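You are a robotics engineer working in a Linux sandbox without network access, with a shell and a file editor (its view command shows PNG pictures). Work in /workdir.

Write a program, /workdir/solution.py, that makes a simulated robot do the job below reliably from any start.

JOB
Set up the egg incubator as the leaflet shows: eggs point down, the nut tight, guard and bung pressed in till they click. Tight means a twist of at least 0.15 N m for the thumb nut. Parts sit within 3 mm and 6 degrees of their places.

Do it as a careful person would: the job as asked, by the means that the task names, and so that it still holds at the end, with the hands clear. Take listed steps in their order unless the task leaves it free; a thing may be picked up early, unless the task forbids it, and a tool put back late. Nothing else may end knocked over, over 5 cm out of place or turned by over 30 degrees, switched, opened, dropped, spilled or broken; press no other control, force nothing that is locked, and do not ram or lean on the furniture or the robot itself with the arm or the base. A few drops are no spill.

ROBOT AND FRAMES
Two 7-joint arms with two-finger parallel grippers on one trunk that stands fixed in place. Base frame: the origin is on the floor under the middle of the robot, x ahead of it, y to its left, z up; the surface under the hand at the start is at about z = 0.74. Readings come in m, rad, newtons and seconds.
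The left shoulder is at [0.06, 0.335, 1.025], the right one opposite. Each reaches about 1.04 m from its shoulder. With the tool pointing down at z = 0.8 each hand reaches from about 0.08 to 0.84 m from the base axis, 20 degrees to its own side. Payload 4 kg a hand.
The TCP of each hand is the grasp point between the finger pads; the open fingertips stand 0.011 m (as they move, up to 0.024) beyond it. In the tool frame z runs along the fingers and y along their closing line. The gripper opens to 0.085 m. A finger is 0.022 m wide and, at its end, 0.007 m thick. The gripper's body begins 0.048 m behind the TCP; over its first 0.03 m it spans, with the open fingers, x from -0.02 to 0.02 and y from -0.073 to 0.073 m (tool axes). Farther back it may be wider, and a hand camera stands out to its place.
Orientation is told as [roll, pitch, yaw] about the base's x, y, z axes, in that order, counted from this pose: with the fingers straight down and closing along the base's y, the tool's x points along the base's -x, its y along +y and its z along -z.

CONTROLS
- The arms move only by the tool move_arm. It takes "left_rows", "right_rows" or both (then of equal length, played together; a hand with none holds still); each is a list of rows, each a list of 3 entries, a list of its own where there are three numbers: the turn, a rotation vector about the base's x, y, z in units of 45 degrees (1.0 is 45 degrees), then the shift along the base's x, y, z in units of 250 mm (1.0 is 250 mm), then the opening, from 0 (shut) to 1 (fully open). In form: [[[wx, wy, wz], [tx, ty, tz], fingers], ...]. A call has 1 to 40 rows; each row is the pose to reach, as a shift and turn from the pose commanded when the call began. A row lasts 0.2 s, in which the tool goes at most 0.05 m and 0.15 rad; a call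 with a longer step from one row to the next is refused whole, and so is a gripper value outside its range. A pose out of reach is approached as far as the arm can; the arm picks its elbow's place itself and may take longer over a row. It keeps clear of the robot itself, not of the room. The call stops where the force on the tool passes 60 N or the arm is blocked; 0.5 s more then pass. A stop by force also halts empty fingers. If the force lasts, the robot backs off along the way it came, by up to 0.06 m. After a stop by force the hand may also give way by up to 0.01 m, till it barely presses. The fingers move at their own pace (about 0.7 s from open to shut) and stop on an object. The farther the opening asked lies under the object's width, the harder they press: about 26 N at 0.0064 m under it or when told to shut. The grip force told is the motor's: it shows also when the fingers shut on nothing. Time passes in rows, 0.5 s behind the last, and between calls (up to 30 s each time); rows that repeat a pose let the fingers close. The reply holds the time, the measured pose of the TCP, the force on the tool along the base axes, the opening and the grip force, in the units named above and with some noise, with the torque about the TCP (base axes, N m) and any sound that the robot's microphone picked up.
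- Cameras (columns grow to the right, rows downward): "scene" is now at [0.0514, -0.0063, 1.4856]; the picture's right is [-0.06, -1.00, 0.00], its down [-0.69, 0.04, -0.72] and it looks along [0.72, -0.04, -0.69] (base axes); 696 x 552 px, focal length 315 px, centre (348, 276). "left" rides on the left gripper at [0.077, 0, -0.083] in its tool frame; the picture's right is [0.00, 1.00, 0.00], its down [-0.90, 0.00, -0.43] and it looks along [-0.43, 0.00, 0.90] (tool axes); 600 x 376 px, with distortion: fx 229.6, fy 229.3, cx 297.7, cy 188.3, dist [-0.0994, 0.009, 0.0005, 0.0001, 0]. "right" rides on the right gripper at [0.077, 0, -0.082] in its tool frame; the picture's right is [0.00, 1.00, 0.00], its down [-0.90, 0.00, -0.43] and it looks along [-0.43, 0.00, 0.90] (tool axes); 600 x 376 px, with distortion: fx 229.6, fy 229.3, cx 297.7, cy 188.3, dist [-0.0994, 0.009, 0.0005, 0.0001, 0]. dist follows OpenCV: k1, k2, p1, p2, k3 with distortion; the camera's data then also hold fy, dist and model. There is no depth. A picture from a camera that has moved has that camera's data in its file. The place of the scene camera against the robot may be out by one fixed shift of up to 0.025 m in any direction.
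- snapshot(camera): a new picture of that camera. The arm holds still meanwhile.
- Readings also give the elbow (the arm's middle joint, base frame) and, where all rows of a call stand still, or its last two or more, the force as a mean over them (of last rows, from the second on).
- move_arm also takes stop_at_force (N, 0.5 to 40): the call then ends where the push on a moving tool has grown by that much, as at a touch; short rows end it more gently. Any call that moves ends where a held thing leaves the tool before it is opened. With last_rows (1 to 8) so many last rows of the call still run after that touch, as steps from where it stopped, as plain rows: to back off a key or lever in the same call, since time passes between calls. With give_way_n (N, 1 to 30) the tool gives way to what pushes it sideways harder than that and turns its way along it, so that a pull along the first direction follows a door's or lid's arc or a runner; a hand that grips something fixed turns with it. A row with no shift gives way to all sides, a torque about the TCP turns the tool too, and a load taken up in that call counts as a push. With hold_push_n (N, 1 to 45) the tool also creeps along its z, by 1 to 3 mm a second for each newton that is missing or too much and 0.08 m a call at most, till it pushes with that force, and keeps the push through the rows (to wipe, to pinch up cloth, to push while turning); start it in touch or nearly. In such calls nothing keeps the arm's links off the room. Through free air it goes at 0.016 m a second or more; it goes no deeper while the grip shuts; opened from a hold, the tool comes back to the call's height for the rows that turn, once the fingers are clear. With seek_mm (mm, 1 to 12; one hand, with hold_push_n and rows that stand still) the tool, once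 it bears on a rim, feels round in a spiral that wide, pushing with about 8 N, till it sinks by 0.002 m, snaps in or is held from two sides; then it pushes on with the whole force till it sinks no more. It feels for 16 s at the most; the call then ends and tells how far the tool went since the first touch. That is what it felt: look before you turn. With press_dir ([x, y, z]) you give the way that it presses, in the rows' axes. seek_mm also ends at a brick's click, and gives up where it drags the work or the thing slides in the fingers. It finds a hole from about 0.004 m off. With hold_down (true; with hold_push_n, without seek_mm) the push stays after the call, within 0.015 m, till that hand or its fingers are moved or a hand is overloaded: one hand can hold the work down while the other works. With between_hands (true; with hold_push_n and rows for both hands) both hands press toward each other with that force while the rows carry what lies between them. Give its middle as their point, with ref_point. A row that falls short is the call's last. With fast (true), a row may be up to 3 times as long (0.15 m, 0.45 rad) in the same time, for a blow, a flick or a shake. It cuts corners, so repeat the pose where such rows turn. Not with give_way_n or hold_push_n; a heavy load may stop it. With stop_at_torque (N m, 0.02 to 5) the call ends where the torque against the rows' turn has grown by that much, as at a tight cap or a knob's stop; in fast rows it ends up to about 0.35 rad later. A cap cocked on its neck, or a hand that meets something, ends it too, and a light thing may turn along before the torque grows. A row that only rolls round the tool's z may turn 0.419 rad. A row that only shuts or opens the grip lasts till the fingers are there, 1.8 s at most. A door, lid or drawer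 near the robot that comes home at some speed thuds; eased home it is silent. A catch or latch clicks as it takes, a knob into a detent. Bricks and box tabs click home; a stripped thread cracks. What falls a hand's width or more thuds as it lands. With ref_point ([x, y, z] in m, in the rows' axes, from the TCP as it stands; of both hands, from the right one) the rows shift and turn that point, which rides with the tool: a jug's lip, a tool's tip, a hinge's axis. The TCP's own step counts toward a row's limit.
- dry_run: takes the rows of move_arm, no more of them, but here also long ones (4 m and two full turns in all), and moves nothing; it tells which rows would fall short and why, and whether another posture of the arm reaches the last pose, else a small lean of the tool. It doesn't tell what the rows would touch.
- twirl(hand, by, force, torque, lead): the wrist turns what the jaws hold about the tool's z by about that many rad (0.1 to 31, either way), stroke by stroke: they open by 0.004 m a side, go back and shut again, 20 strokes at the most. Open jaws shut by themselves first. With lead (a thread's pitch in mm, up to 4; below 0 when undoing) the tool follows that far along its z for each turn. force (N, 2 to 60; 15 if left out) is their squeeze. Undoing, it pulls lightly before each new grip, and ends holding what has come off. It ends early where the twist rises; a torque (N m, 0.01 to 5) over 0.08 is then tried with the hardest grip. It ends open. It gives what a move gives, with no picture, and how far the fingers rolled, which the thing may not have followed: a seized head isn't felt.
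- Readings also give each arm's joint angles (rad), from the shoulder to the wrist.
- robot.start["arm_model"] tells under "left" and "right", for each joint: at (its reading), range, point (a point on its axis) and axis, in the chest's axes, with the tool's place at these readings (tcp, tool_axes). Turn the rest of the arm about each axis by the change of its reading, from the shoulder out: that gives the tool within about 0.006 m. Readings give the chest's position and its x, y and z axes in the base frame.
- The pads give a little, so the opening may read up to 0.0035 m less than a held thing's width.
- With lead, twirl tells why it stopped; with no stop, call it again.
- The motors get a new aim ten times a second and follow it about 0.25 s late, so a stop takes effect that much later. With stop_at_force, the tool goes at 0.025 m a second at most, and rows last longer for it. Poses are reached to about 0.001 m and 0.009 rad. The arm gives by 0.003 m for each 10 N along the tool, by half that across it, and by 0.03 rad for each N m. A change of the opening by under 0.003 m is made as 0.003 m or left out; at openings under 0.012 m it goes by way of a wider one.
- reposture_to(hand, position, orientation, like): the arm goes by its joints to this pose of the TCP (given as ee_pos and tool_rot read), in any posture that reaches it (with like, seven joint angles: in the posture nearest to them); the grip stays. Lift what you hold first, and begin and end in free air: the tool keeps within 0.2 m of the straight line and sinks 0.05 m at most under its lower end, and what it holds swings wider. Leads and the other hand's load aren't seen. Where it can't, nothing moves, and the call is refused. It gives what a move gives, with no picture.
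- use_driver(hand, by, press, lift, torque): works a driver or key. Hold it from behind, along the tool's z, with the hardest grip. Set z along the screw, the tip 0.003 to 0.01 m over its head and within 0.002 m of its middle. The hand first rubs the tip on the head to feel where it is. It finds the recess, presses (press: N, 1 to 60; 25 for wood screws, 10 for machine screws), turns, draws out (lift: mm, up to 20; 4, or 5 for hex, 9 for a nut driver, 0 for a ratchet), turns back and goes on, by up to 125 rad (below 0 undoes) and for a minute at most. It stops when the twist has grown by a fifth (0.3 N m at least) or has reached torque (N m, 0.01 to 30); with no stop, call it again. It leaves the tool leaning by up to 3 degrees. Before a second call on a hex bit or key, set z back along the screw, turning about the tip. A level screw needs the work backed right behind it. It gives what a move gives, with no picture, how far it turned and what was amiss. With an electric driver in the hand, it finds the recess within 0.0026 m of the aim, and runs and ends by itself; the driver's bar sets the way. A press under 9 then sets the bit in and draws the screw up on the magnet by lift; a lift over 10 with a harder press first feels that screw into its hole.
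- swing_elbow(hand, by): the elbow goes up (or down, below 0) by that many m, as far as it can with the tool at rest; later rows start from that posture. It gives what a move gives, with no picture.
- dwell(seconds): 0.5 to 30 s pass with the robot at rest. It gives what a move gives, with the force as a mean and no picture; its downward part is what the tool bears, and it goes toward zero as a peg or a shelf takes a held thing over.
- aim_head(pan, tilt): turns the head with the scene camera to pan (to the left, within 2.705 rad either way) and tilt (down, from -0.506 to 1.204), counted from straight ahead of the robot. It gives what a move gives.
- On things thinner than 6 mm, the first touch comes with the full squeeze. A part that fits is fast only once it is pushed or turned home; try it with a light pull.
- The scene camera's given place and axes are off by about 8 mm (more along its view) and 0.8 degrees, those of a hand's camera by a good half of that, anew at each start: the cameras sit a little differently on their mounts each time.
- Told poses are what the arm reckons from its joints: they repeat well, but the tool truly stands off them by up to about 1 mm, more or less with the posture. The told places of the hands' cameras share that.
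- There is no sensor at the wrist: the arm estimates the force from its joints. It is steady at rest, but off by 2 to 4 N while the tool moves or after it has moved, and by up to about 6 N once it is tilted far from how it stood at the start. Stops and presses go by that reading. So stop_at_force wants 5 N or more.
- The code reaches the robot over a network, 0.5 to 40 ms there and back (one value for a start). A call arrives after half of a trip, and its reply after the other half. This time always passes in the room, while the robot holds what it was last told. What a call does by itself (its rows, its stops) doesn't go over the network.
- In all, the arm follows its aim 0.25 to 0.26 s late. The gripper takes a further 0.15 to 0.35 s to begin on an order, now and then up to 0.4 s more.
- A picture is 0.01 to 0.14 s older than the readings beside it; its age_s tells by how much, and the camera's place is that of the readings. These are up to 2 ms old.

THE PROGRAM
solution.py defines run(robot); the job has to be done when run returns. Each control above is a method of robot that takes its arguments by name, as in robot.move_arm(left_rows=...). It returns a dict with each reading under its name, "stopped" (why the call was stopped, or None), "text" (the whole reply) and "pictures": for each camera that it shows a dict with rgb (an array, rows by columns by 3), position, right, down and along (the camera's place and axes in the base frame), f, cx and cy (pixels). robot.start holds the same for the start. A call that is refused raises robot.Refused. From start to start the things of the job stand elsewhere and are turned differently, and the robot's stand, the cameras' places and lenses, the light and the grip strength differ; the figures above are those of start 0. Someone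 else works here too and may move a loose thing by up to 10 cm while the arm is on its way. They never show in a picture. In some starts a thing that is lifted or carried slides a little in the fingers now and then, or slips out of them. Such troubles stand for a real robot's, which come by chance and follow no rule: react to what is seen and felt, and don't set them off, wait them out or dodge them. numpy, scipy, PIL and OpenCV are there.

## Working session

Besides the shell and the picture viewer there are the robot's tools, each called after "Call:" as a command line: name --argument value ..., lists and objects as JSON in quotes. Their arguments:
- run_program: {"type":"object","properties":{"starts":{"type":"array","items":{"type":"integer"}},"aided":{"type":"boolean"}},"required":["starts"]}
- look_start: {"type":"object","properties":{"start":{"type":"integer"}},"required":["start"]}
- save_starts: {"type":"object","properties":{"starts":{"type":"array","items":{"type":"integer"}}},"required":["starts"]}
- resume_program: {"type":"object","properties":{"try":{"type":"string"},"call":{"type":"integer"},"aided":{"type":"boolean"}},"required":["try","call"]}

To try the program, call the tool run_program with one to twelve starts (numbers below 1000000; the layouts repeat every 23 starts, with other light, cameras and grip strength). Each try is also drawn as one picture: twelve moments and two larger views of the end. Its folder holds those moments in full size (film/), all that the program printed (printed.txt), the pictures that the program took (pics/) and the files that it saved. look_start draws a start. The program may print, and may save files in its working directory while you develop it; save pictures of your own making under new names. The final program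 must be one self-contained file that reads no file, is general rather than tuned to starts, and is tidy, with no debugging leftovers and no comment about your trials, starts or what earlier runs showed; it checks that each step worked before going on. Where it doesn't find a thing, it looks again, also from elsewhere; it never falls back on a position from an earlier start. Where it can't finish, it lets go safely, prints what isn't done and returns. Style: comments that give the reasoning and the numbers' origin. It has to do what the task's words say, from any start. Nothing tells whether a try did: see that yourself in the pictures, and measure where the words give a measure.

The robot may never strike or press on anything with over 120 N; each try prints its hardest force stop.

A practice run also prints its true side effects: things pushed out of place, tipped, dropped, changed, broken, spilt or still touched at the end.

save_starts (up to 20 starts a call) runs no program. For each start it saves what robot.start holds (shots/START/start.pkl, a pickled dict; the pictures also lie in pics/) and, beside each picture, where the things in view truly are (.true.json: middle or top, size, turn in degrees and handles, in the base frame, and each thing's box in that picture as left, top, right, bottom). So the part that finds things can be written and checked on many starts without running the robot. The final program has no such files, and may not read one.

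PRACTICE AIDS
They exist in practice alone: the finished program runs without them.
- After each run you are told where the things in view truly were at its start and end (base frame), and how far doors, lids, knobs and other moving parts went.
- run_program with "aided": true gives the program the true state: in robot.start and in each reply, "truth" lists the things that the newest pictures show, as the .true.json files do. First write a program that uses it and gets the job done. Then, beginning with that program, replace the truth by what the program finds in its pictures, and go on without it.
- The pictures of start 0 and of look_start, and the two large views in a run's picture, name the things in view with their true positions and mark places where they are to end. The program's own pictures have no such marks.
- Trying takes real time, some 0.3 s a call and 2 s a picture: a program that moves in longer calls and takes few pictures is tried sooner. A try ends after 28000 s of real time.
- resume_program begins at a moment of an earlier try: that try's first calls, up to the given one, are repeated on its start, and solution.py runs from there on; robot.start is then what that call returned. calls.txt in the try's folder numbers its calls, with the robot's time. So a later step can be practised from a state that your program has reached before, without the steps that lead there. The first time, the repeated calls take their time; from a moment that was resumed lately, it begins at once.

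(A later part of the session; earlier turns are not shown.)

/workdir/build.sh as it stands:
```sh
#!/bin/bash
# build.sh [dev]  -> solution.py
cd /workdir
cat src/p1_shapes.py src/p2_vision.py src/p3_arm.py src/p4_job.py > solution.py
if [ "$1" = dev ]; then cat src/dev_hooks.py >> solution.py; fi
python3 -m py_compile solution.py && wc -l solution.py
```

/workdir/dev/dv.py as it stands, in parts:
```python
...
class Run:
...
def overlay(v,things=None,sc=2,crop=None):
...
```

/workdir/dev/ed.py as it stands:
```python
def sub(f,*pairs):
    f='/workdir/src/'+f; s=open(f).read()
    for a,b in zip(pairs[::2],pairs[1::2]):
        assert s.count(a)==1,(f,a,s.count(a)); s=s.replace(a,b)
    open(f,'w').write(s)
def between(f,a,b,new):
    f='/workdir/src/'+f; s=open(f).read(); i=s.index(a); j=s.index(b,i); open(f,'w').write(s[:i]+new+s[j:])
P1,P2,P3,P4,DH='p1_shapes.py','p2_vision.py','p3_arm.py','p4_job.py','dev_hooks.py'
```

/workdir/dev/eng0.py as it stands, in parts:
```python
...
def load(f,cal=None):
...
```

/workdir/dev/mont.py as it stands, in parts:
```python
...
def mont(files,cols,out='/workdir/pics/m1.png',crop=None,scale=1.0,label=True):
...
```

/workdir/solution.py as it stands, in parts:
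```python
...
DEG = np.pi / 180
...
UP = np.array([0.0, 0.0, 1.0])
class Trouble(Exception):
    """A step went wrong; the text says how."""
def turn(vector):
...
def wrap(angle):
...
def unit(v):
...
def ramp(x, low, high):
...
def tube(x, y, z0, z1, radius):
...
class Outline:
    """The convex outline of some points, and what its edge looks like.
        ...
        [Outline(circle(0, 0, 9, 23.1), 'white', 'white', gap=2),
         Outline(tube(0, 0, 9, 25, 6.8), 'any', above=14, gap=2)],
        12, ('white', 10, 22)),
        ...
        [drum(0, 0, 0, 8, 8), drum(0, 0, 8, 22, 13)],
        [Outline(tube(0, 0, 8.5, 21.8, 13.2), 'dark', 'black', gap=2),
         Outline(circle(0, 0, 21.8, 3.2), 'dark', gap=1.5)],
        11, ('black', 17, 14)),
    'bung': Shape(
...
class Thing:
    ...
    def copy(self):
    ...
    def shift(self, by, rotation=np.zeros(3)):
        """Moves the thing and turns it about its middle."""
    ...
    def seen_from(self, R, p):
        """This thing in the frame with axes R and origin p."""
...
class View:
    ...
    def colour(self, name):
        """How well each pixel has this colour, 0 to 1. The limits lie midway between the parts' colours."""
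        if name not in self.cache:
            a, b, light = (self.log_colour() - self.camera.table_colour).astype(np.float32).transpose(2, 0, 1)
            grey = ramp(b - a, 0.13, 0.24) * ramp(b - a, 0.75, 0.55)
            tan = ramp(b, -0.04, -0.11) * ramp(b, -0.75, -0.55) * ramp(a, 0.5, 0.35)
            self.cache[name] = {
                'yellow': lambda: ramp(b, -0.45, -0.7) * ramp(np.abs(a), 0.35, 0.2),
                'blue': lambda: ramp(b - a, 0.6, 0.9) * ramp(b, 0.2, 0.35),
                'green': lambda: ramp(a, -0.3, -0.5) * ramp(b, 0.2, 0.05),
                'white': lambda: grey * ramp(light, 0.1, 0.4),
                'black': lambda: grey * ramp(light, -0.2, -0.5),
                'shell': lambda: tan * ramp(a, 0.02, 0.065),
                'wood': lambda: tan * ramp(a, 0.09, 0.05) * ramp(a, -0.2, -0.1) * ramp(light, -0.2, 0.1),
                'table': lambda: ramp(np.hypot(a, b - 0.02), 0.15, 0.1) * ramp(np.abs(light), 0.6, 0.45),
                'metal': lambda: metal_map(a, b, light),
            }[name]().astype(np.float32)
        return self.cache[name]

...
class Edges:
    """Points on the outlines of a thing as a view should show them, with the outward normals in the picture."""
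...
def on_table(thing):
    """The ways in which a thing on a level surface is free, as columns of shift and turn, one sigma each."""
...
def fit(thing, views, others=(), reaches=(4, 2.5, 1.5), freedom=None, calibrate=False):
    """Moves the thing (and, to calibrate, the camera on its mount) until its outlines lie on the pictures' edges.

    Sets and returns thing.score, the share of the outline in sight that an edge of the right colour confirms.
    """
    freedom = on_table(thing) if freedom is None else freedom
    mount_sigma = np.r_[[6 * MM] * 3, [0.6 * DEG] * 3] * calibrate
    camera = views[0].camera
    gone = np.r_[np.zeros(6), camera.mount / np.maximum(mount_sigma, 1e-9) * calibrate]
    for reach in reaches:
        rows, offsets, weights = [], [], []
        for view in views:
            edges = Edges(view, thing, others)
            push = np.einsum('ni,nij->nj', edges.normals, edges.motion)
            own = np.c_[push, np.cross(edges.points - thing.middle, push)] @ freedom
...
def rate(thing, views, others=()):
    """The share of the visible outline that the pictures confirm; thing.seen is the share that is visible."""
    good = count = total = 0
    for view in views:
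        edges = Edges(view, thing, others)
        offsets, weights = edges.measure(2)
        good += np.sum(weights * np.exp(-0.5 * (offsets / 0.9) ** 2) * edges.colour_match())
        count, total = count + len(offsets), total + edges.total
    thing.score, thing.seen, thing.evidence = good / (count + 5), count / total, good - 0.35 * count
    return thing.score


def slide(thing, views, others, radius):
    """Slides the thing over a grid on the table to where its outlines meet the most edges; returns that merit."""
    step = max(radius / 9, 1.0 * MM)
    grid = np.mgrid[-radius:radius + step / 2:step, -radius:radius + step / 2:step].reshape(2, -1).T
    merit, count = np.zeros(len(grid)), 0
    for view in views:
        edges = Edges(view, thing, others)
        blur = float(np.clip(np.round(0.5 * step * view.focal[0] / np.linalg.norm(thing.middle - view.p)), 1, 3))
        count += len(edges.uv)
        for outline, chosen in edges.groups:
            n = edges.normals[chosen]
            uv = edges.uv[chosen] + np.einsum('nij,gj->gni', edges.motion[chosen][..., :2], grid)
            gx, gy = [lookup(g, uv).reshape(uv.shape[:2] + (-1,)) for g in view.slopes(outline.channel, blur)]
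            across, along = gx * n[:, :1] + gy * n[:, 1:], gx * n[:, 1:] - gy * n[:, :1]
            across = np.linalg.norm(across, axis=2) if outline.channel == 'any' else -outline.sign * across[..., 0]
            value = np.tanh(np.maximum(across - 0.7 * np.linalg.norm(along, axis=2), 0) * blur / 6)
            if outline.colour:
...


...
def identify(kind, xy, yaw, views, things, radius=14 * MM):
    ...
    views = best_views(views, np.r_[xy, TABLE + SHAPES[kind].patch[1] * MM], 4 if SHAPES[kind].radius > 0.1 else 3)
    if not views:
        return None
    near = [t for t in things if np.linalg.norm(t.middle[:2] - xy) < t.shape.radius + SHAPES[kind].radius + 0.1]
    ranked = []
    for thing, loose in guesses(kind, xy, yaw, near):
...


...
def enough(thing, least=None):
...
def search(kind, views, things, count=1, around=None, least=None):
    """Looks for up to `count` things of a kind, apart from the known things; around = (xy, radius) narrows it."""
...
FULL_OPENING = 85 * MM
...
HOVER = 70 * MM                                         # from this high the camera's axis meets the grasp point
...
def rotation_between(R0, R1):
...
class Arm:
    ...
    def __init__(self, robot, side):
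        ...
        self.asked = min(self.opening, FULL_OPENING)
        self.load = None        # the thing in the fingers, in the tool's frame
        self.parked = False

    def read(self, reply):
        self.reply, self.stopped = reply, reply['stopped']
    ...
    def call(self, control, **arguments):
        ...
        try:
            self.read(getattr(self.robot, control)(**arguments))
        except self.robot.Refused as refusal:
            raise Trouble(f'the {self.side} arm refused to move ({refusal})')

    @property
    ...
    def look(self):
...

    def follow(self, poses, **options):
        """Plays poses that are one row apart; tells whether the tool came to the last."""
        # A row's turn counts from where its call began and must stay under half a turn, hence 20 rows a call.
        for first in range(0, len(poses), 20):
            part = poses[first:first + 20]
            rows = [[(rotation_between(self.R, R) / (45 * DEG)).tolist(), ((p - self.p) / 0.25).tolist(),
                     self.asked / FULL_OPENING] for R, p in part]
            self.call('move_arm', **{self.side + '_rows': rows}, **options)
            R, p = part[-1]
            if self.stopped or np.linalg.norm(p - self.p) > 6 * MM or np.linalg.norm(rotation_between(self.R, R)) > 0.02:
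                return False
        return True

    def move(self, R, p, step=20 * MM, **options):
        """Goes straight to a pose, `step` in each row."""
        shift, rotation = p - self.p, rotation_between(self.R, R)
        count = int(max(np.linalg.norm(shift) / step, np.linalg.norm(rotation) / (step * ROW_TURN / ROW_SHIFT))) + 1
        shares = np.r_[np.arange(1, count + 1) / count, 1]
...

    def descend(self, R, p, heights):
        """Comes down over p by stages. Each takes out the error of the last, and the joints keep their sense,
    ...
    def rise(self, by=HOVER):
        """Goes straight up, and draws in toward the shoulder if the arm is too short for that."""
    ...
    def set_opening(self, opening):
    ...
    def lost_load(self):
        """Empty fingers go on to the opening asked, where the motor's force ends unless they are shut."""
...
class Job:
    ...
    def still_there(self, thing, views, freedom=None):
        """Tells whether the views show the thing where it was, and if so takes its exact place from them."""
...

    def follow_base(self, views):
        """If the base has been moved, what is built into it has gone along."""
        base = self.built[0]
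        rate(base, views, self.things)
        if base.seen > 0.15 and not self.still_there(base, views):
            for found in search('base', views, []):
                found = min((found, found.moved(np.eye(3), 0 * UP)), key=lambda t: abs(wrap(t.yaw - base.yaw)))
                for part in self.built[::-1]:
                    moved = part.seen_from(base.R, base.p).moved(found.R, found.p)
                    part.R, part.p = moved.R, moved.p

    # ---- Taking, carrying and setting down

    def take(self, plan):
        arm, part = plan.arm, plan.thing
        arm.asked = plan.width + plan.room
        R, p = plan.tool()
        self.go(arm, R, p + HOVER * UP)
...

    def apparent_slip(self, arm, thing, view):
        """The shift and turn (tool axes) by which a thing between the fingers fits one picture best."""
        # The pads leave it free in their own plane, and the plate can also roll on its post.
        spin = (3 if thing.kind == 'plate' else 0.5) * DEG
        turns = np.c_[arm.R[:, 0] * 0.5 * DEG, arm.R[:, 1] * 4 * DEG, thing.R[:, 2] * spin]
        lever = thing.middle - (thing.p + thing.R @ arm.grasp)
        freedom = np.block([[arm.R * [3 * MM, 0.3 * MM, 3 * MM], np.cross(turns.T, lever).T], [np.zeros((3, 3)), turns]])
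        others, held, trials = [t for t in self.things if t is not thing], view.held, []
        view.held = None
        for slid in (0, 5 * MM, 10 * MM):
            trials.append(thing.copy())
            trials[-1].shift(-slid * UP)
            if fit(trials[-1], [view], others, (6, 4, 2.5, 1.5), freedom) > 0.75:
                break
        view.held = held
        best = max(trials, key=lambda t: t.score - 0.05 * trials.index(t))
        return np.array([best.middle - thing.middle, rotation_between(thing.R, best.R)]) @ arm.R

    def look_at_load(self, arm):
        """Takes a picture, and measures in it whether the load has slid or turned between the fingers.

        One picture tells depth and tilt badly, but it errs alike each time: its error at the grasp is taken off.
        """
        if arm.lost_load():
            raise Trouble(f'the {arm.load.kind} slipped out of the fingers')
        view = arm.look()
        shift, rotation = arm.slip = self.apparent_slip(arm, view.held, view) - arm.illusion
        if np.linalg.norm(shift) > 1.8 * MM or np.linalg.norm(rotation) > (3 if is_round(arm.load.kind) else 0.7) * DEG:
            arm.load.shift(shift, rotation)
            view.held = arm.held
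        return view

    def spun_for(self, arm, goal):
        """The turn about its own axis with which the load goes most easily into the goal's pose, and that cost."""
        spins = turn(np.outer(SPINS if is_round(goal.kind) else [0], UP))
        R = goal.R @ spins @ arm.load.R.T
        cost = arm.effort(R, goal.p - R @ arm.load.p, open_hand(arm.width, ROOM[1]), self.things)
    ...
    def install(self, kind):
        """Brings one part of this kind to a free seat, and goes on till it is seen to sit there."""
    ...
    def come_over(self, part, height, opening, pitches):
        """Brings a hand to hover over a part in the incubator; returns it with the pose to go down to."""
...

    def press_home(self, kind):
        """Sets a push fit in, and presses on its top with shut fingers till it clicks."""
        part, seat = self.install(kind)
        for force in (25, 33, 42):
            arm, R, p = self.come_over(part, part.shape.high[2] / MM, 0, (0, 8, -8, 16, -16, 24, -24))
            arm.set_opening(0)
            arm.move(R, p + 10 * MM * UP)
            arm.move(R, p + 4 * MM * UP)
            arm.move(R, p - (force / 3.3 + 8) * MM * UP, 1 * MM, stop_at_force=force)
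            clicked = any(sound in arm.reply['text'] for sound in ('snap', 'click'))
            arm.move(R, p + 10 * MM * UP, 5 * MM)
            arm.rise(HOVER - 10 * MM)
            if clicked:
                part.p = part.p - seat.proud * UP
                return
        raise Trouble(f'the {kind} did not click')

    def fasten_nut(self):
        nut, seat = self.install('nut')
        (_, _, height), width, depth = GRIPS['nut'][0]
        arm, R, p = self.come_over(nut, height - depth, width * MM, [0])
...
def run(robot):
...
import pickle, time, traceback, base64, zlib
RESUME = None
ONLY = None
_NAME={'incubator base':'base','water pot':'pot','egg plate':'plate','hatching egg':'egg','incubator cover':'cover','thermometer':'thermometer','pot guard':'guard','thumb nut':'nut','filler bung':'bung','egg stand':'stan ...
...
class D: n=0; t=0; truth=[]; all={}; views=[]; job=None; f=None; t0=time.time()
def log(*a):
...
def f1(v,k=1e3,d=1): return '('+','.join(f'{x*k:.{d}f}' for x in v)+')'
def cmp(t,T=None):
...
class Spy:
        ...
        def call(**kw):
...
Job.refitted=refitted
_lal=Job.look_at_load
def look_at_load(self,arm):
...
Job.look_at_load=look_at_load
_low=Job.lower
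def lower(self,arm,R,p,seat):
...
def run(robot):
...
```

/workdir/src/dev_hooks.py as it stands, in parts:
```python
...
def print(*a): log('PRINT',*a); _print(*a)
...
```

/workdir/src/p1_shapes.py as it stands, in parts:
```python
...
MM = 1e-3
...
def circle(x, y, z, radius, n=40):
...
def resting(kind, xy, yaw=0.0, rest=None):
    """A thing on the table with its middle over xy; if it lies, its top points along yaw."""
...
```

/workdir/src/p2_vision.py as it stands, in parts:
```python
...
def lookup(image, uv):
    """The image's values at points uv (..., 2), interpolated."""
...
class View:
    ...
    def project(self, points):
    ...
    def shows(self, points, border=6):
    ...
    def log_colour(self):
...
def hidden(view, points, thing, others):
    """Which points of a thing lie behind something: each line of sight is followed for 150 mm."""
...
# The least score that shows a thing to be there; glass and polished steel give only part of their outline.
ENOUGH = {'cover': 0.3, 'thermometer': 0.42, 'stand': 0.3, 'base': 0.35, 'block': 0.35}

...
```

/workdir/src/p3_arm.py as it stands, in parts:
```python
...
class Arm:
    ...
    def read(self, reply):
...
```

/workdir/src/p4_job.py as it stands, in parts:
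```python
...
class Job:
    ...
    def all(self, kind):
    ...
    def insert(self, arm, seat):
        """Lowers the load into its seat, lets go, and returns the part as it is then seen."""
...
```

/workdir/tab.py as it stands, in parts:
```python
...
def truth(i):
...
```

View /workdir/pics/m1.png

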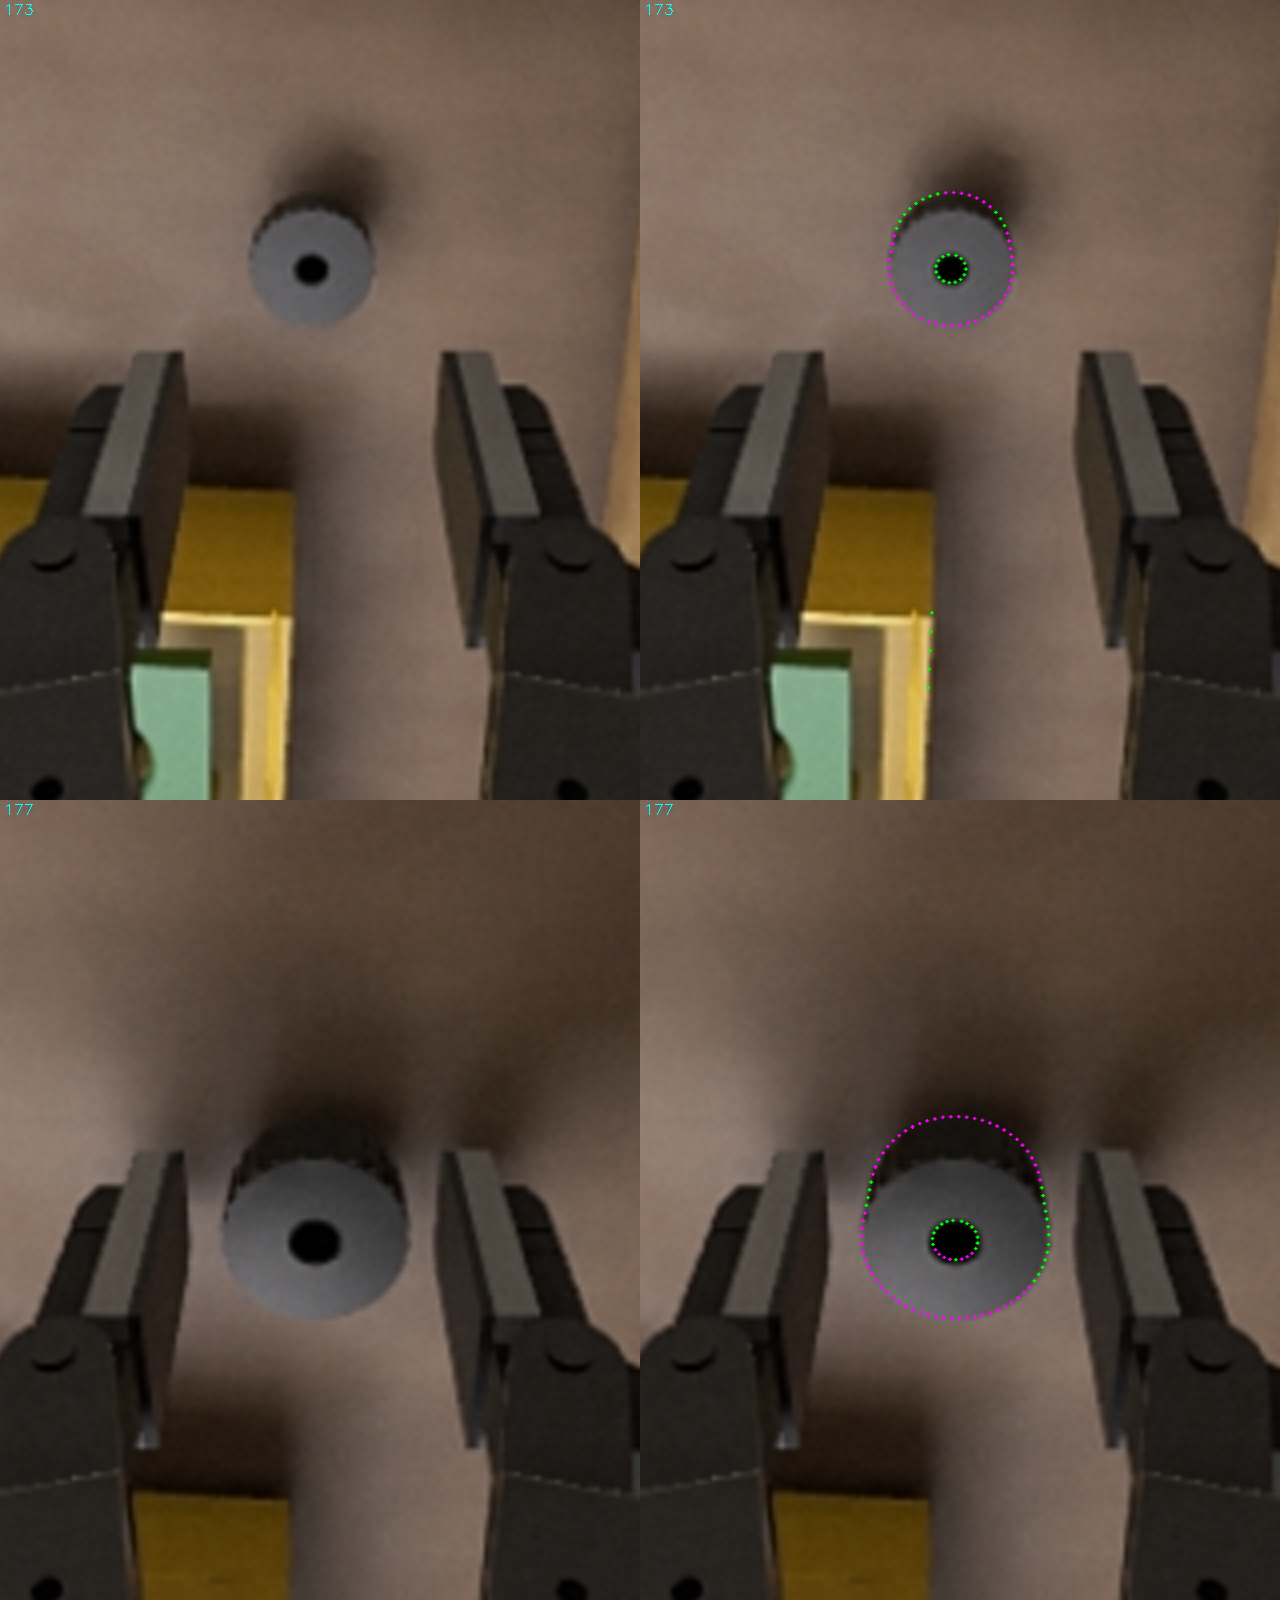

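```bash
cd /workdir && cat > dev/nutc.py <<'E'
exec(open('/workdir/dev/dv.py').read().split("if __name__")[0])
for name in ['010_start0','010_start2','010_start8','010_start17']:
    r=Run(name); out=[]
    for n in sorted(r.meta):
        v=r(n)
        for x in v.truth:
            if x['name']=='thumb nut' and x['centre'][2]<.76:
                t=resting('nut',x['centre'][:2])
                pts=circle(0,0,22,8,8)*MM+t.p
                if v.shows(pts).all() and not hidden(v,pts,t,[q for q in v.things if q.kind!='nut']).any() and np.linalg.norm(v.p-t.p)<.45:
                    c=np.median(lookup(v.log_colour(),v.project(pts)),0)-v.camera.table_colour
                    out.append(f'{n}:({c[1]-c[0]:.2f},{c[2]:.2f})')
        r.c={}
    print(name,' '.join(out))
E
python3 dev/nutc.py
```

```text
010_start0 7:(0.39,-0.53) 9:(0.35,-0.61) 24:(0.33,-0.87) 32:(0.34,-0.53) 75:(0.31,-0.50) 93:(0.33,-0.82) 95:(0.34,-0.79) 101:(0.30,-0.81) 103:(0.34,-0.77) 105:(0.42,-0.11) 109:(0.41,-0.25) 112:(0.37,-0.63) 114:(0.41,-0.43) 116:(0.42,-0.06) 120:(0.41,-0.35) 123:(0.37,-0.59) 125:(0.41,-0.33) 127:(0.42,-0.02) 130:(0.38,-0.66) 132:(0.41,-0.33) 134:(0.42,-0.01) 137:(0.37,-0.71) 139:(0.41,-0.40) 141:(0.42,-0.12) 144:(0.37,-0.55) 146:(0.41,-0.35) 148:(0.42,-0.13) 152:(0.41,-0.31) 155:(0.38,-0.59) 157:(0.41,-0.37) 159:(0.41,-0.06) 162:(0.37,-0.68) 164:(0.41,-0.32) 166:(0.41,-0.08) 169:(0.38,-0.59) 171:(0.41,-0.31) 173:(0.42,-0.08) 177:(0.41,-0.25) 180:(0.37,-0.68) 182:(0.41,-0.27) 184:(0.41,-0.01) 187:(0.37,-0.54) 189:(0.41,-0.23)
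010_start2 9:(0.39,-0.22) 17:(0.37,0.15) 20:(0.35,-0.69) 24:(0.39,-0.32) 26:(0.32,-0.58) 28:(0.33,-0.61) 45:(0.38,0.38) 47:(0.38,0.61) 55:(0.38,0.37) 57:(0.41,-0.03) 61:(0.38,-0.14) 65:(0.38,0.44) 67:(0.38,0.56) 73:(0.38,0.58) 75:(0.38,0.34) 77:(0.39,0.22)
010_start8 11:(0.40,-0.36) 15:(0.37,-0.42) 19:(0.40,-0.42) 26:(0.39,-0.53) 28:(0.31,-0.63) 30:(0.36,-0.59) 32:(0.33,-0.66) 34:(0.38,-0.40) 45:(0.40,-0.12) 47:(0.40,-0.01) 53:(0.41,0.06) 55:(0.41,-0.05) 66:(0.39,-0.36) 76:(0.38,-0.47)
010_start17 9:(0.36,-0.51) 13:(0.37,-0.58) 17:(0.39,0.10) 29:(0.35,-0.55) 33:(0.38,-0.54) 36:(0.35,-0.56) 38:(0.41,-0.36) 40:(0.39,-0.69) 48:(0.40,-0.36) 52:(0.41,-0.22) 54:(0.41,-0.09) 56:(0.36,-0.58) 70:(0.35,-0.53) 74:(0.35,-0.39)
```

```bash
cd /workdir && grep -n "load guard" runs/010_start*/log.txt | cut -c1-250; grep -n "look\|refit\|load" runs/010_start2/log.txt | sed -n 25,50p | cut -c1-150
```

```text
runs/010_start0/log.txt:101:  63   93.4 load guard:0.00(605.3,144.6,861.8) t0.2 err(0.3,0.6,-0.7) T0 slip (0.5,0.1,-0.6) (-0.1,-0.3,-0.0) illus (-0.1,0.1,0.2) (0.1,-0.1,0.0) 
runs/010_start0/log.txt:105:  65   94.7 load guard:0.00(604.2,143.6,812.4) t0.3 err(0.2,-0.4,-0.1) T1 slip (0.9,0.1,-1.0) (-0.1,-0.5,0.0) illus (-0.1,0.1,0.2) (0.1,-0.1,0.0) 
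runs/010_start17/log.txt:134:  98  153.3 load guard:0.00(586.9,-65.8,860.9) t0.4 err(-0.1,0.3,0.4) T1 slip (0.3,0.1,0.9) (0.1,-4.0,0.0) illus (1.0,-0.0,-1.8) (-0.1,1.1,-0.0) APPLIED guard:0.00(586.7,-66.4,860.0) t4.3 err(0.1,0.5,-0.5) T1
runs/010_start17/log.txt:138: 100  154.8 load guard:0.00(588.5,-66.8,813.1) t0.1 err(0.4,0.2,-0.4) T4 slip (0.2,0.1,-0.5) (0.0,-0.9,-0.0) illus (1.0,-0.0,-1.8) (-0.1,1.1,-0.0) 
runs/010_start2/log.txt:103:  65  101.8 load guard:0.00(597.6,-143.3,863.1) t0.1 err(-0.5,-0.3,0.6) T0 slip (2.1,0.2,-1.6) (-0.1,0.1,0.0) illus (0.1,-0.0,-0.0) (-0.1,-0.3,-0.0) APPLIED guard:0.00(599.3,-144.2,864.9) t0.3 err(1.2,-1.2,2.4) T0
runs/010_start2/log.txt:107:  67  103.3 load guard:0.00(598.6,-142.6,812.6) t0.3 err(1.6,-1.5,2.1) T0 slip (-0.3,0.0,0.4) (-0.1,-0.2,-0.0) illus (0.1,-0.0,-0.0) (-0.1,-0.3,-0.0) 
runs/010_start8/log.txt:104:  66  111.5 load guard:0.00(577.2,-115.2,861.4) t0.4 err(0.3,0.8,0.9) T1 slip (-0.2,-0.0,0.8) (0.0,-1.7,0.0) illus (-0.0,0.0,-0.3) (-0.0,0.6,0.0) 
runs/010_start8/log.txt:108:  68  112.9 load guard:0.00(579.2,-114.6,811.9) t0.1 err(0.2,0.4,0.4) T1 slip (-0.1,-0.0,0.7) (-0.0,-1.9,-0.0) illus (-0.0,0.0,-0.3) (-0.0,0.6,0.0) 
75:  47   80.6 load pot:0.00(598.2,-143.0,783.3) t0.2 err(1.2,-0.9,1.3) T0 slip (0.1,-0.2,0.0) (0.1,0.3,0.0) illus (-0.6,-0.1,0.5) (-0.1,-0.9,-0.0) 
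76:  47   80.6 refit [45, 47] base:0.75(499.7,-158.7,740.1) t0.0 err(0.7,-0.7,0.1) T0 dy0.1 moved (-0.1,-0.2,0.2)
83:  53   87.0 look right
85:  55   88.8 look right
86:  55   88.8 refit [53, 55] base:0.62(500.3,-158.8,739.9) t0.0 err(1.3,-0.8,-0.1) T0 dy0.1 moved (0.6,-0.2,-0.2)
91:  57   91.3 look right
92:  57   91.3 refit [57] guard:0.91(693.1,-1.2,740.0) t0.0 err(0.1,-1.2,0.5) T0 moved (-0.1,0.5,0.0)
96:  61   96.0 look right
97:  61   96.0 refit [61] guard:0.86(693.1,-1.1,740.0) t0.0 err(0.1,-1.1,0.5) T0 moved (-0.0,0.1,0.0)
98:  61   96.0 refit [57, 61] guard:0.91(693.2,-1.1,740.4) t0.0 err(0.2,-1.1,0.9) T0 moved (0.1,0.1,0.4)
102:  65  101.8 look right
103:  65  101.8 load guard:0.00(597.6,-143.3,863.1) t0.1 err(-0.5,-0.3,0.6) T0 slip (2.1,0.2,-1.6) (-0.1,0.1,0.0) illus (0.1,-0.0,-0.0) (-0.1,-0.3,-0.
104:  65  101.8 refit [65] pot:0.80(598.5,-142.9,762.8) t0.0 err(0.5,-0.9,0.8) T0 moved (0.5,-0.1,0.1)
106:  67  103.3 look right
107:  67  103.3 load guard:0.00(598.6,-142.6,812.6) t0.3 err(1.6,-1.5,2.1) T0 slip (-0.3,0.0,0.4) (-0.1,-0.2,-0.0) illus (0.1,-0.0,-0.0) (-0.1,-0.3,-0
108:  67  103.3 refit [65, 67] pot:0.57(598.5,-142.9,762.8) t0.0 err(0.5,-0.9,0.8) T0 moved (0.1,-0.0,0.0)
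115:  73  109.5 look right
117:  75  111.3 look right
120:  77  113.9 look right
121:  77  113.9 refit [77] guard:0.89(598.4,-141.6,794.4) t0.0 err(0.4,-0.6,0.9) T0 moved (-0.3,0.3,0.0)
131:  85  127.5 look right
132:  85  127.5 refit [85] plate:0.86(523.2,-350.7,740.0) t0.0 err(0.2,-0.7,0.0) T0 dy-0.4 moved (0.9,0.0,0.0)
136:  89  132.2 look right
137:  89  132.2 refit [89] plate:0.79(523.1,-350.9,740.0) t0.0 err(0.1,-0.9,0.0) T0 dy-0.4 moved (-0.1,-0.2,0.0)
138:  89  132.2 refit [85, 89] plate:0.82(523.1,-350.8,739.9) t0.0 err(0.1,-0.8,-0.1) T0 dy-0.4 moved (-0.1,-0.2,-0.1)
146:  96  142.6 look right
```

```bash
cd /workdir && cat > dev/v2.py <<'E'
exec(open('/workdir/dev/dv.py').read().split("if __name__")[0])
ims=[]
for name,ns in [('010_start2',(61,65,67)),('010_start17',(94,98,100))]:
    r=Run(name)
    for n in ns: ims.append(overlay(r(n),[],3,(210,150,390,330)))
mont(ims,3)
E
python3 dev/v2.py
```

```text
(no output)
```

View /workdir/pics/m1.png

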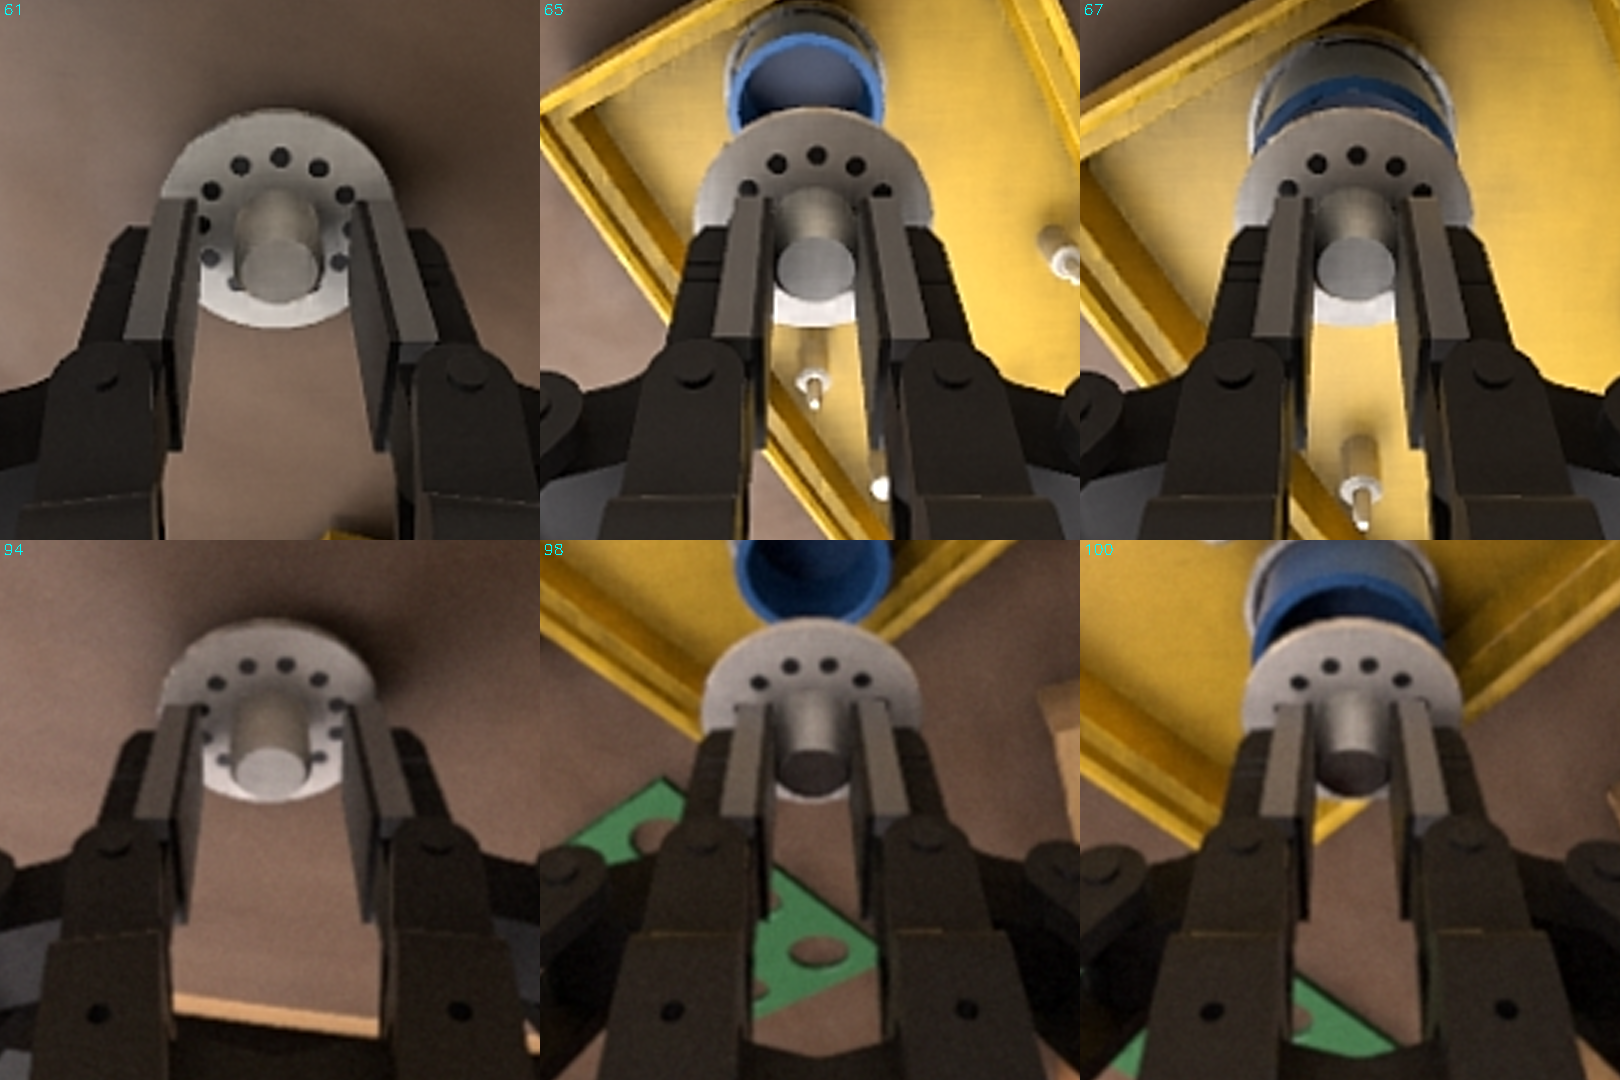

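```bash
cd /workdir && head -8 runs/010_start0/calls.txt | cut -c1-200; tail -2 runs/010_start0/calls.txt | cut -c1-200; tail -3 runs/010_start0/log.txt | cut -c1-200; grep -h "heard" runs/010_start*/log.txt | cut -c1-260; grep -h "calib\|thing base" runs/010_start17/log.txt | cut -c1-200; python3 - <<'E'
import sys; sys.path.insert(0,'/workdir')
from tab import truth
import pickle
print([t for t in truth(17) if t['name']=='incubator base'])
d=pickle.load(open('/workdir/runs/010_start17/dev.pkl','rb'))
last=None
for v in d['views']:
    for t in v['truth']:
        if t['name']=='incubator base' and (t['centre'],t['yaw'])!=last: last=(t['centre'],t['yaw']); print(v['n'],last, v['p'].round(2))
E
```

```text
1 3.0 s move_arm
2 5.3 s move_arm
3 5.3 s snapshot
4 7.2 s move_arm
5 7.2 s snapshot
6 9.9 s move_arm
7 9.9 s snapshot
8 12.6 s move_arm
189 293.3 s snapshot
190 297.6 s move_arm
 189  293.3    thing plate:0.76(599.2,13.6,782.1) t0.0 err(0.2,0.6,0.1) T0 dy0.4
 189  293.3 PRINT Stopped: the nut is not where it was at the thumb nut
 190  297.6    . move_ r 15  (299.8,-520.3,1029.5) (0.3,0.2,-60.2) F (-1.0,0.2,2.6) op 85.2 0.1 q (-1.9,0.4,-1.6,1.9,0.4,1.3,2.3)   
  79  115.0    . move_ l 20 {'stop_at_force': 25} (606.0,143.3,840.5) (0.3,0.2,-150.0) F (-4.9,2.7,20.5) op 0.0 15.7 q    ['heard: snap']
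  81  121.9    . move_ r 20 {'stop_at_force': 25} (599.7,-141.7,840.4) (0.0,0.3,-150.1) F (-4.6,-1.5,19.4) op 0.0 19.3 q    ['heard: snap']
  33   46.5 calib right base:0.82(544.4,24.7,740.0) t0.0 err(-0.6,0.7,0.0) T0 dy0.2 (-0.4,0.5,-1.6,4.0,-3.0,6.1)
  48   68.5 calib left base:0.89(544.2,24.5,740.0) t0.0 err(-0.8,0.5,0.0) T0 dy0.2 (-0.2,6.4,-8.4,-1.6,-5.0,9.5)
  67  107.8    thing base:0.89(544.2,24.5,740.0) t0.0 err(-0.8,0.5,0.0) T0 dy0.2
[{'name': 'incubator base', 'centre': [0.639, 0.009, 0.772], 'size': [0.28, 0.16, 0.064], 'yaw': 113.0, 'tilt': 0, 'foot_top_z': [0.74, 0.804], 'box': [314, 134, 499, 282]}]
3 ([0.639, 0.009, 0.772], 113.0) [ 0.39 -0.45  0.97]
13 ([0.586, 0.018, 0.773], 114.0) [0.64 0.01 0.87]
15 ([0.545, 0.024, 0.772], 115.0) [0.64 0.01 0.87]
```

```bash
cd /workdir && cat > /tmp/e1.py <<'E'
exec(open('/workdir/dev/ed.py').read())
sub(P1,"""        [Outline(tube(0, 0, 8.5, 21.8, 13.2), 'dark', 'black', gap=2),
         Outline(circle(0, 0, 21.8, 3.2), 'dark', gap=1.5)],
        11, ('black', 17, 14)),""","""        [Outline(circle(0, 0, 22, 12.9), 'any', 'grey', gap=2), Outline(circle(0, 0, 22, 3.3), 'dark', gap=1),
         Outline(tube(0, 0, 8.5, 21, 13.2), 'any', gap=4)],
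        11, ('grey', 19, 14)),""",
"""         Outline(tube(0, 0, 9, 25, 6.8), 'any', above=14, gap=2)],""",
"""         Outline(circle(0, 0, 25, 6.8), 'any', gap=2)],""")
sub(P2,"""                'black': lambda: grey * ramp(light, -0.2, -0.5),
""","""                'grey': lambda: grey,       # the black nut is glossy: its top may look as light as white does
""",
"""    freedom = on_table(thing) if freedom is None else freedom
""","""    if not views:
        return rate(thing, views)
    freedom = on_table(thing) if freedom is None else freedom
""",
"count / total, good","count / max(total, 1), good")
between(P3,"    def follow(self","    def move(self",'''    def follow(self, poses, **options):
        """Plays poses that are one row apart; tells whether the tool came to the last."""
        while poses:
            # A row's turn counts from where its call began, so a call has to end before half a turn.
            axes = [self.R] + [R for R, _ in poses[:40]]
            turned = np.cumsum([np.linalg.norm(rotation_between(a, b)) for a, b in zip(axes, axes[1:])])
            part, poses = poses[:np.sum(turned < 2.8)], poses[np.sum(turned < 2.8):]
            rows = [[(rotation_between(self.R, R) / (45 * DEG)).tolist(), ((p - self.p) / 0.25).tolist(),
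                     self.asked / FULL_OPENING] for R, p in part]
            self.call('move_arm', **{self.side + '_rows': rows}, **options)
            R, p = part[-1]
            short, askew = np.linalg.norm(p - self.p), np.linalg.norm(rotation_between(self.R, R))
            if self.stopped or short > 6 * MM or askew > 0.02:
                return False
        return True

''')
sub(P3,"""        self.load = None        # the thing in the fingers, in the tool's frame
        self.parked = False
""","""        self.load = None        # the thing in the fingers, in the tool's frame
        self.width = self.grasp = self.illusion = None      # of that grip: see Job.take
        self.parked = self.clicked = False
""",
"""            self.read(getattr(self.robot, control)(**arguments))
        except self.robot.Refused as refusal:
            raise Trouble(f'the {self.side} arm refused to move ({refusal})')
""","""            reply = getattr(self.robot, control)(**arguments)
        except self.robot.Refused as refusal:
            raise Trouble(f'the {self.side} arm refused to move ({refusal})')
        self.read(reply)
        self.clicked |= any(line.startswith('heard') and ('snap' in line or 'click' in line)
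                            for line in reply['text'].splitlines())
""")
between(P4,"    def follow_base","    # ---- Taking",'''    def follow_base(self, views):
        """If the base has been moved, what is built into it has gone along."""
        base = self.built[0]
        rate(base, views, self.things)
        if base.seen < 0.1 or self.still_there(base, views):
            return
        for found in search('base', views, [], around=(base.p, 0.12), least=0.1):
            # Its posts may be hidden by now, but it has been slid, not turned end for end.
            found.shift(np.zeros(3), UP * np.pi * (abs(wrap(found.yaw - base.yaw)) > np.pi / 2))
            inner = [part.seen_from(base.R, base.p) for part in self.built]
            others = [t for t in self.things if t not in self.built] + [t.moved(found.R, found.p) for t in inner[1:]]
            fit(found, views, others)
            for part, local in zip(self.built, inner if enough(found) else []):
                moved = local.moved(found.R, found.p)
                part.R, part.p = moved.R, moved.p

''')
between(P4,"    def apparent_slip","    def spun_for",'''    def apparent_slip(self, arm, thing, view):
        """The shift and turn (tool axes) by which a thing between the fingers fits one picture best."""
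        # Its weight draws it down between the pads and swings it about them; the plate can also roll on its post.
        across, down = arm.R[:, 1], unit(np.cross(arm.R[:, 1], np.cross(arm.R[:, 1], UP)))
        shifts = np.c_[down * 4 * MM, np.cross(across, down) * 0.5 * MM, across * 0.2 * MM]
        turns = np.c_[np.cross(across, down) * 0.3, across * 1.5, thing.R[:, 2] * (0.3 + 2 * (thing.kind == 'plate'))] * DEG
        lever = thing.middle - (thing.p + thing.R @ arm.grasp)
        freedom = np.block([[shifts, np.cross(turns.T, lever).T], [np.zeros((3, 3)), turns]])
        others, held, trials = [t for t in self.things if t is not thing], view.held, []
        view.held = None
        for slid in (0, 5 * MM, 10 * MM):
            trials.append(thing.copy())
            trials[-1].shift(slid * down)
            if fit(trials[-1], [view], others, (6, 4, 2.5, 1.5), freedom) > 0.75:
                break
        view.held = held
        best = max(trials, key=lambda t: t.score - 0.05 * trials.index(t))
        return np.array([best.middle - thing.middle, rotation_between(thing.R, best.R)]) @ arm.R

    def look_at_load(self, arm):
        """Takes a picture, and measures in it whether the load has slid or turned between the fingers.

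        One picture tells depth and tilt badly, but it errs alike each time: its error at the grasp is taken off.
        """
        if arm.lost_load():
            raise Trouble(f'the {arm.load.kind} slipped out of the fingers')
        view = arm.look()
        before, slipped = arm.load, arm.load.copy()
        slipped.shift(*self.apparent_slip(arm, view.held, view) - arm.illusion)
        # Light and background alone move an edge by up to half a pixel.
        if outline_shift(view, view.held, slipped.moved(arm.R, arm.p)) > 0.8:
            arm.load = slipped
            view.held = arm.held
        return view

''')
sub(P4,"before, slipped = arm.load, arm.load.copy()","slipped = arm.load.copy()")
sub(P2,"def slide(thing",'''def outline_shift(view, thing, moved):
    """By how many pixels (root mean square) the visible outline of a thing shifts if it takes another pose."""
    edges = Edges(view, thing, [])
    uv = view.project((edges.points - thing.p) @ thing.R @ moved.R.T + moved.p)
    return np.sqrt(np.sum(np.sum((uv - edges.uv) * edges.normals, 1) ** 2) / (len(uv) + 1))


def slide(thing''')
between(P4,"    def press_home","    def fasten_nut",'''    def press_home(self, kind):
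        """Sets a push fit in, and presses on its top with shut fingers till it clicks."""
        for arm in self.arms:
            arm.clicked = False
        part, seat = self.install(kind)
        # Push fits take up to 30 N, and the force is known to 4 N.
        for force in (28, 35, 40):
            arm, R, p = self.come_over(part, part.shape.high[2] / MM, 0, (0, 8, -8, 16, -16, 24, -24))
            arm.set_opening(0)
            arm.descend(R, p, [10 * MM, 4 * MM])
            # Arm and pads give about 2 mm for each 5 N; the rows go 10 mm farther, so that the force ends the call.
            arm.move(R, p - (0.4 * force + 10) * MM * UP, 1 * MM, stop_at_force=force)
            arm.move(R, p + 10 * MM * UP, 5 * MM)
            arm.rise(HOVER - 10 * MM)
            if any(arm.clicked for arm in self.arms):
                part.p = part.p - seat.proud * UP
                return
        raise Trouble(f'the {kind} did not click')

''')
between(DH,"_lal=Job","_low=Job",'''_lal=Job.look_at_load; _os=outline_shift
def outline_shift(v,a,b):
    D.slip=(_os(v,a,b),b); return D.slip[0]
def look_at_load(self,arm):
    a=arm.held; a0=arm.load; v=_lal(self,arm); b=D.slip[1]
    log('load',cmp(a),f'px {D.slip[0]:.2f} slip',f1(b.middle-a.middle),f1(rotation_between(a.R,b.R)@arm.R,1/DEG),'illus',f1(arm.illusion[0]),f1(arm.illusion[1],1/DEG),'' if a0 is arm.load else 'APPLIED '+cmp(v.held)); return v
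Job.look_at_load=look_at_load
''')
E
python3 /tmp/e1.py && ./build.sh dev && cat > dev/resume.py <<'E'
import sys,pickle,zlib,base64,subprocess
subprocess.run(['/workdir/build.sh','dev'])
st=next(s for s in pickle.load(open(f'/workdir/runs/{sys.argv[1]}/dev.pkl','rb'))['states'] if s['k']==int(sys.argv[2]))
s=open('/workdir/solution.py').read().replace('RESUME = None','RESUME = '+repr(base64.b64encode(zlib.compress(pickle.dumps(st))).decode()))
if len(sys.argv)>3: s=s.replace('ONLY = None','ONLY = '+sys.argv[3])
open('/workdir/solution.py','w').write(s); print('call',st['n'])
E
cat > dev/t3.py <<'E'
exec(open('/workdir/dev/dv.py').read().split("if __name__")[0])
for name in ['010_start0','010_start2','010_start8','010_start17']:
    r=Run(name); out=[]
    for n in sorted(r.meta):
        v=r(n)
        if not v.things or n<40: continue
        for x in v.truth:
            if x['name']=='thumb nut' and x['centre'][2]<.76:
                t=resting('nut',x['centre'][:2]); o=[q for q in v.things if q.kind!='nut']
                if np.linalg.norm(v.p-t.p)<.3:
                    p=t.p.copy(); fit(t,[v],o)
                    if t.seen>.5: out.append(f'{n}:{t.score:.2f}{f1((t.p-p)[:2])}')
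        r.c={}
    print(name,' '.join(out))
    vs=[r(n) for n in sorted(r.meta) if n<45]; T=[t for t in r(min(n for n in r.meta if n>50 and len(r.meta[n]['things'])>5)).things if t.kind in('base','leaflet','plate','cover','stand','pot','guard')]
    print([cmp(t,[x for v in vs for x in v.truth]) for t in search('nut',vs,T,3,least=.2)])
E
python3 dev/t3.py
```

```text
1705 solution.py
010_start0 93:0.88(1.1,0.5) 95:0.86(-0.7,-0.1) 101:0.83(0.0,-0.3) 103:0.89(0.6,0.1) 105:0.87(0.3,0.0) 109:0.77(-0.1,0.1) 114:0.87(0.7,0.2) 116:0.87(0.0,0.0) 120:0.76(-0.4,0.1) 125:0.85(0.2,0.6) 127:0.88(0.4,0.3) 132:0.87(0.6,0.8) 134:0.86(0.1,0.1) 139:0.85(0.4,0.6) 141:0.84(0.4,-0.2) 146:0.87(0.2,0.6) 148:0.84(-0.1,0.3) 152:0.74(-0.3,0.6) 157:0.86(0.5,0.6) 159:0.84(0.5,0.3) 164:0.85(0.8,0.6) 166:0.85(0.0,0.5) 171:0.85(0.6,0.4) 173:0.84(-0.0,0.2) 177:0.78(-0.3,0.1) 182:0.86(0.6,0.3) 184:0.88(0.5,0.2) 189:0.87(0.5,0.6)
['nut:0.87(740.0,-105.4,740.0) t0.0 err(-0.0,-0.4,0.0) T0', 'nut:0.57(156.5,-435.7,753.0) t90.0 err(-584.5,-341.6,2.0) T0', 'nut:0.49(158.3,429.8,753.0) t90.0 err(-583.5,545.6,2.0) T0']
010_start2 57:0.87(0.5,-0.9) 61:0.88(1.4,-1.0)
['nut:0.72(548.2,137.1,740.0) t0.0 err(-0.8,-0.9,0.0) T0', 'nut:0.56(155.6,-435.8,753.0) t90.0 err(-394.2,-584.8,2.0) T0', 'nut:0.55(849.1,-389.0,753.0) t90.0 err(311.1,-527.0,2.0) T0']
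010_start8 45:0.88(-0.3,0.3) 47:0.86(-0.3,-0.0) 53:0.85(-0.5,0.2) 55:0.88(-0.1,0.2)
['nut:0.88(575.1,29.1,740.0) t0.0 err(0.1,0.1,0.0) T0', 'nut:0.57(155.6,-436.1,753.0) t90.0 err(-420.3,-476.0,2.0) T0', 'nut:0.48(157.2,429.2,753.0) t90.0 err(-419.5,411.1,2.0) T0']
010_start17 48:0.88(-0.0,0.1) 70:0.86(-0.0,-0.0) 74:0.84(-0.5,-0.1)
['nut:0.86(636.7,210.0,740.0) t0.0 err(-0.3,1.0,0.0) T0', 'nut:0.52(157.5,430.2,753.0) t90.0 err(-481.0,232.1,2.0) T0', 'nut:0.38(156.0,-436.5,753.0) t90.0 err(-482.0,-656.5,2.0) T0']
```

```bash
cd /workdir && python3 - <<'E'
exec(open('/workdir/dev/ed.py').read())
sub(P2,"'base': 0.35, 'block': 0.35}","'base': 0.35, 'block': 0.35, 'nut': 0.58}")
E
./build.sh dev; cat > dev/lg.sh <<'E'
#!/bin/bash
# lg.sh run [pattern]: the log without the calls
grep -v '^ *[0-9]* *[0-9.]*    \. \| look \(left\|right\)' /workdir/runs/$1/log.txt | grep -E "${2:-.}" | cut -c1-${3:-170}
E
chmod +x dev/lg.sh
```

```text
1705 solution.py
```

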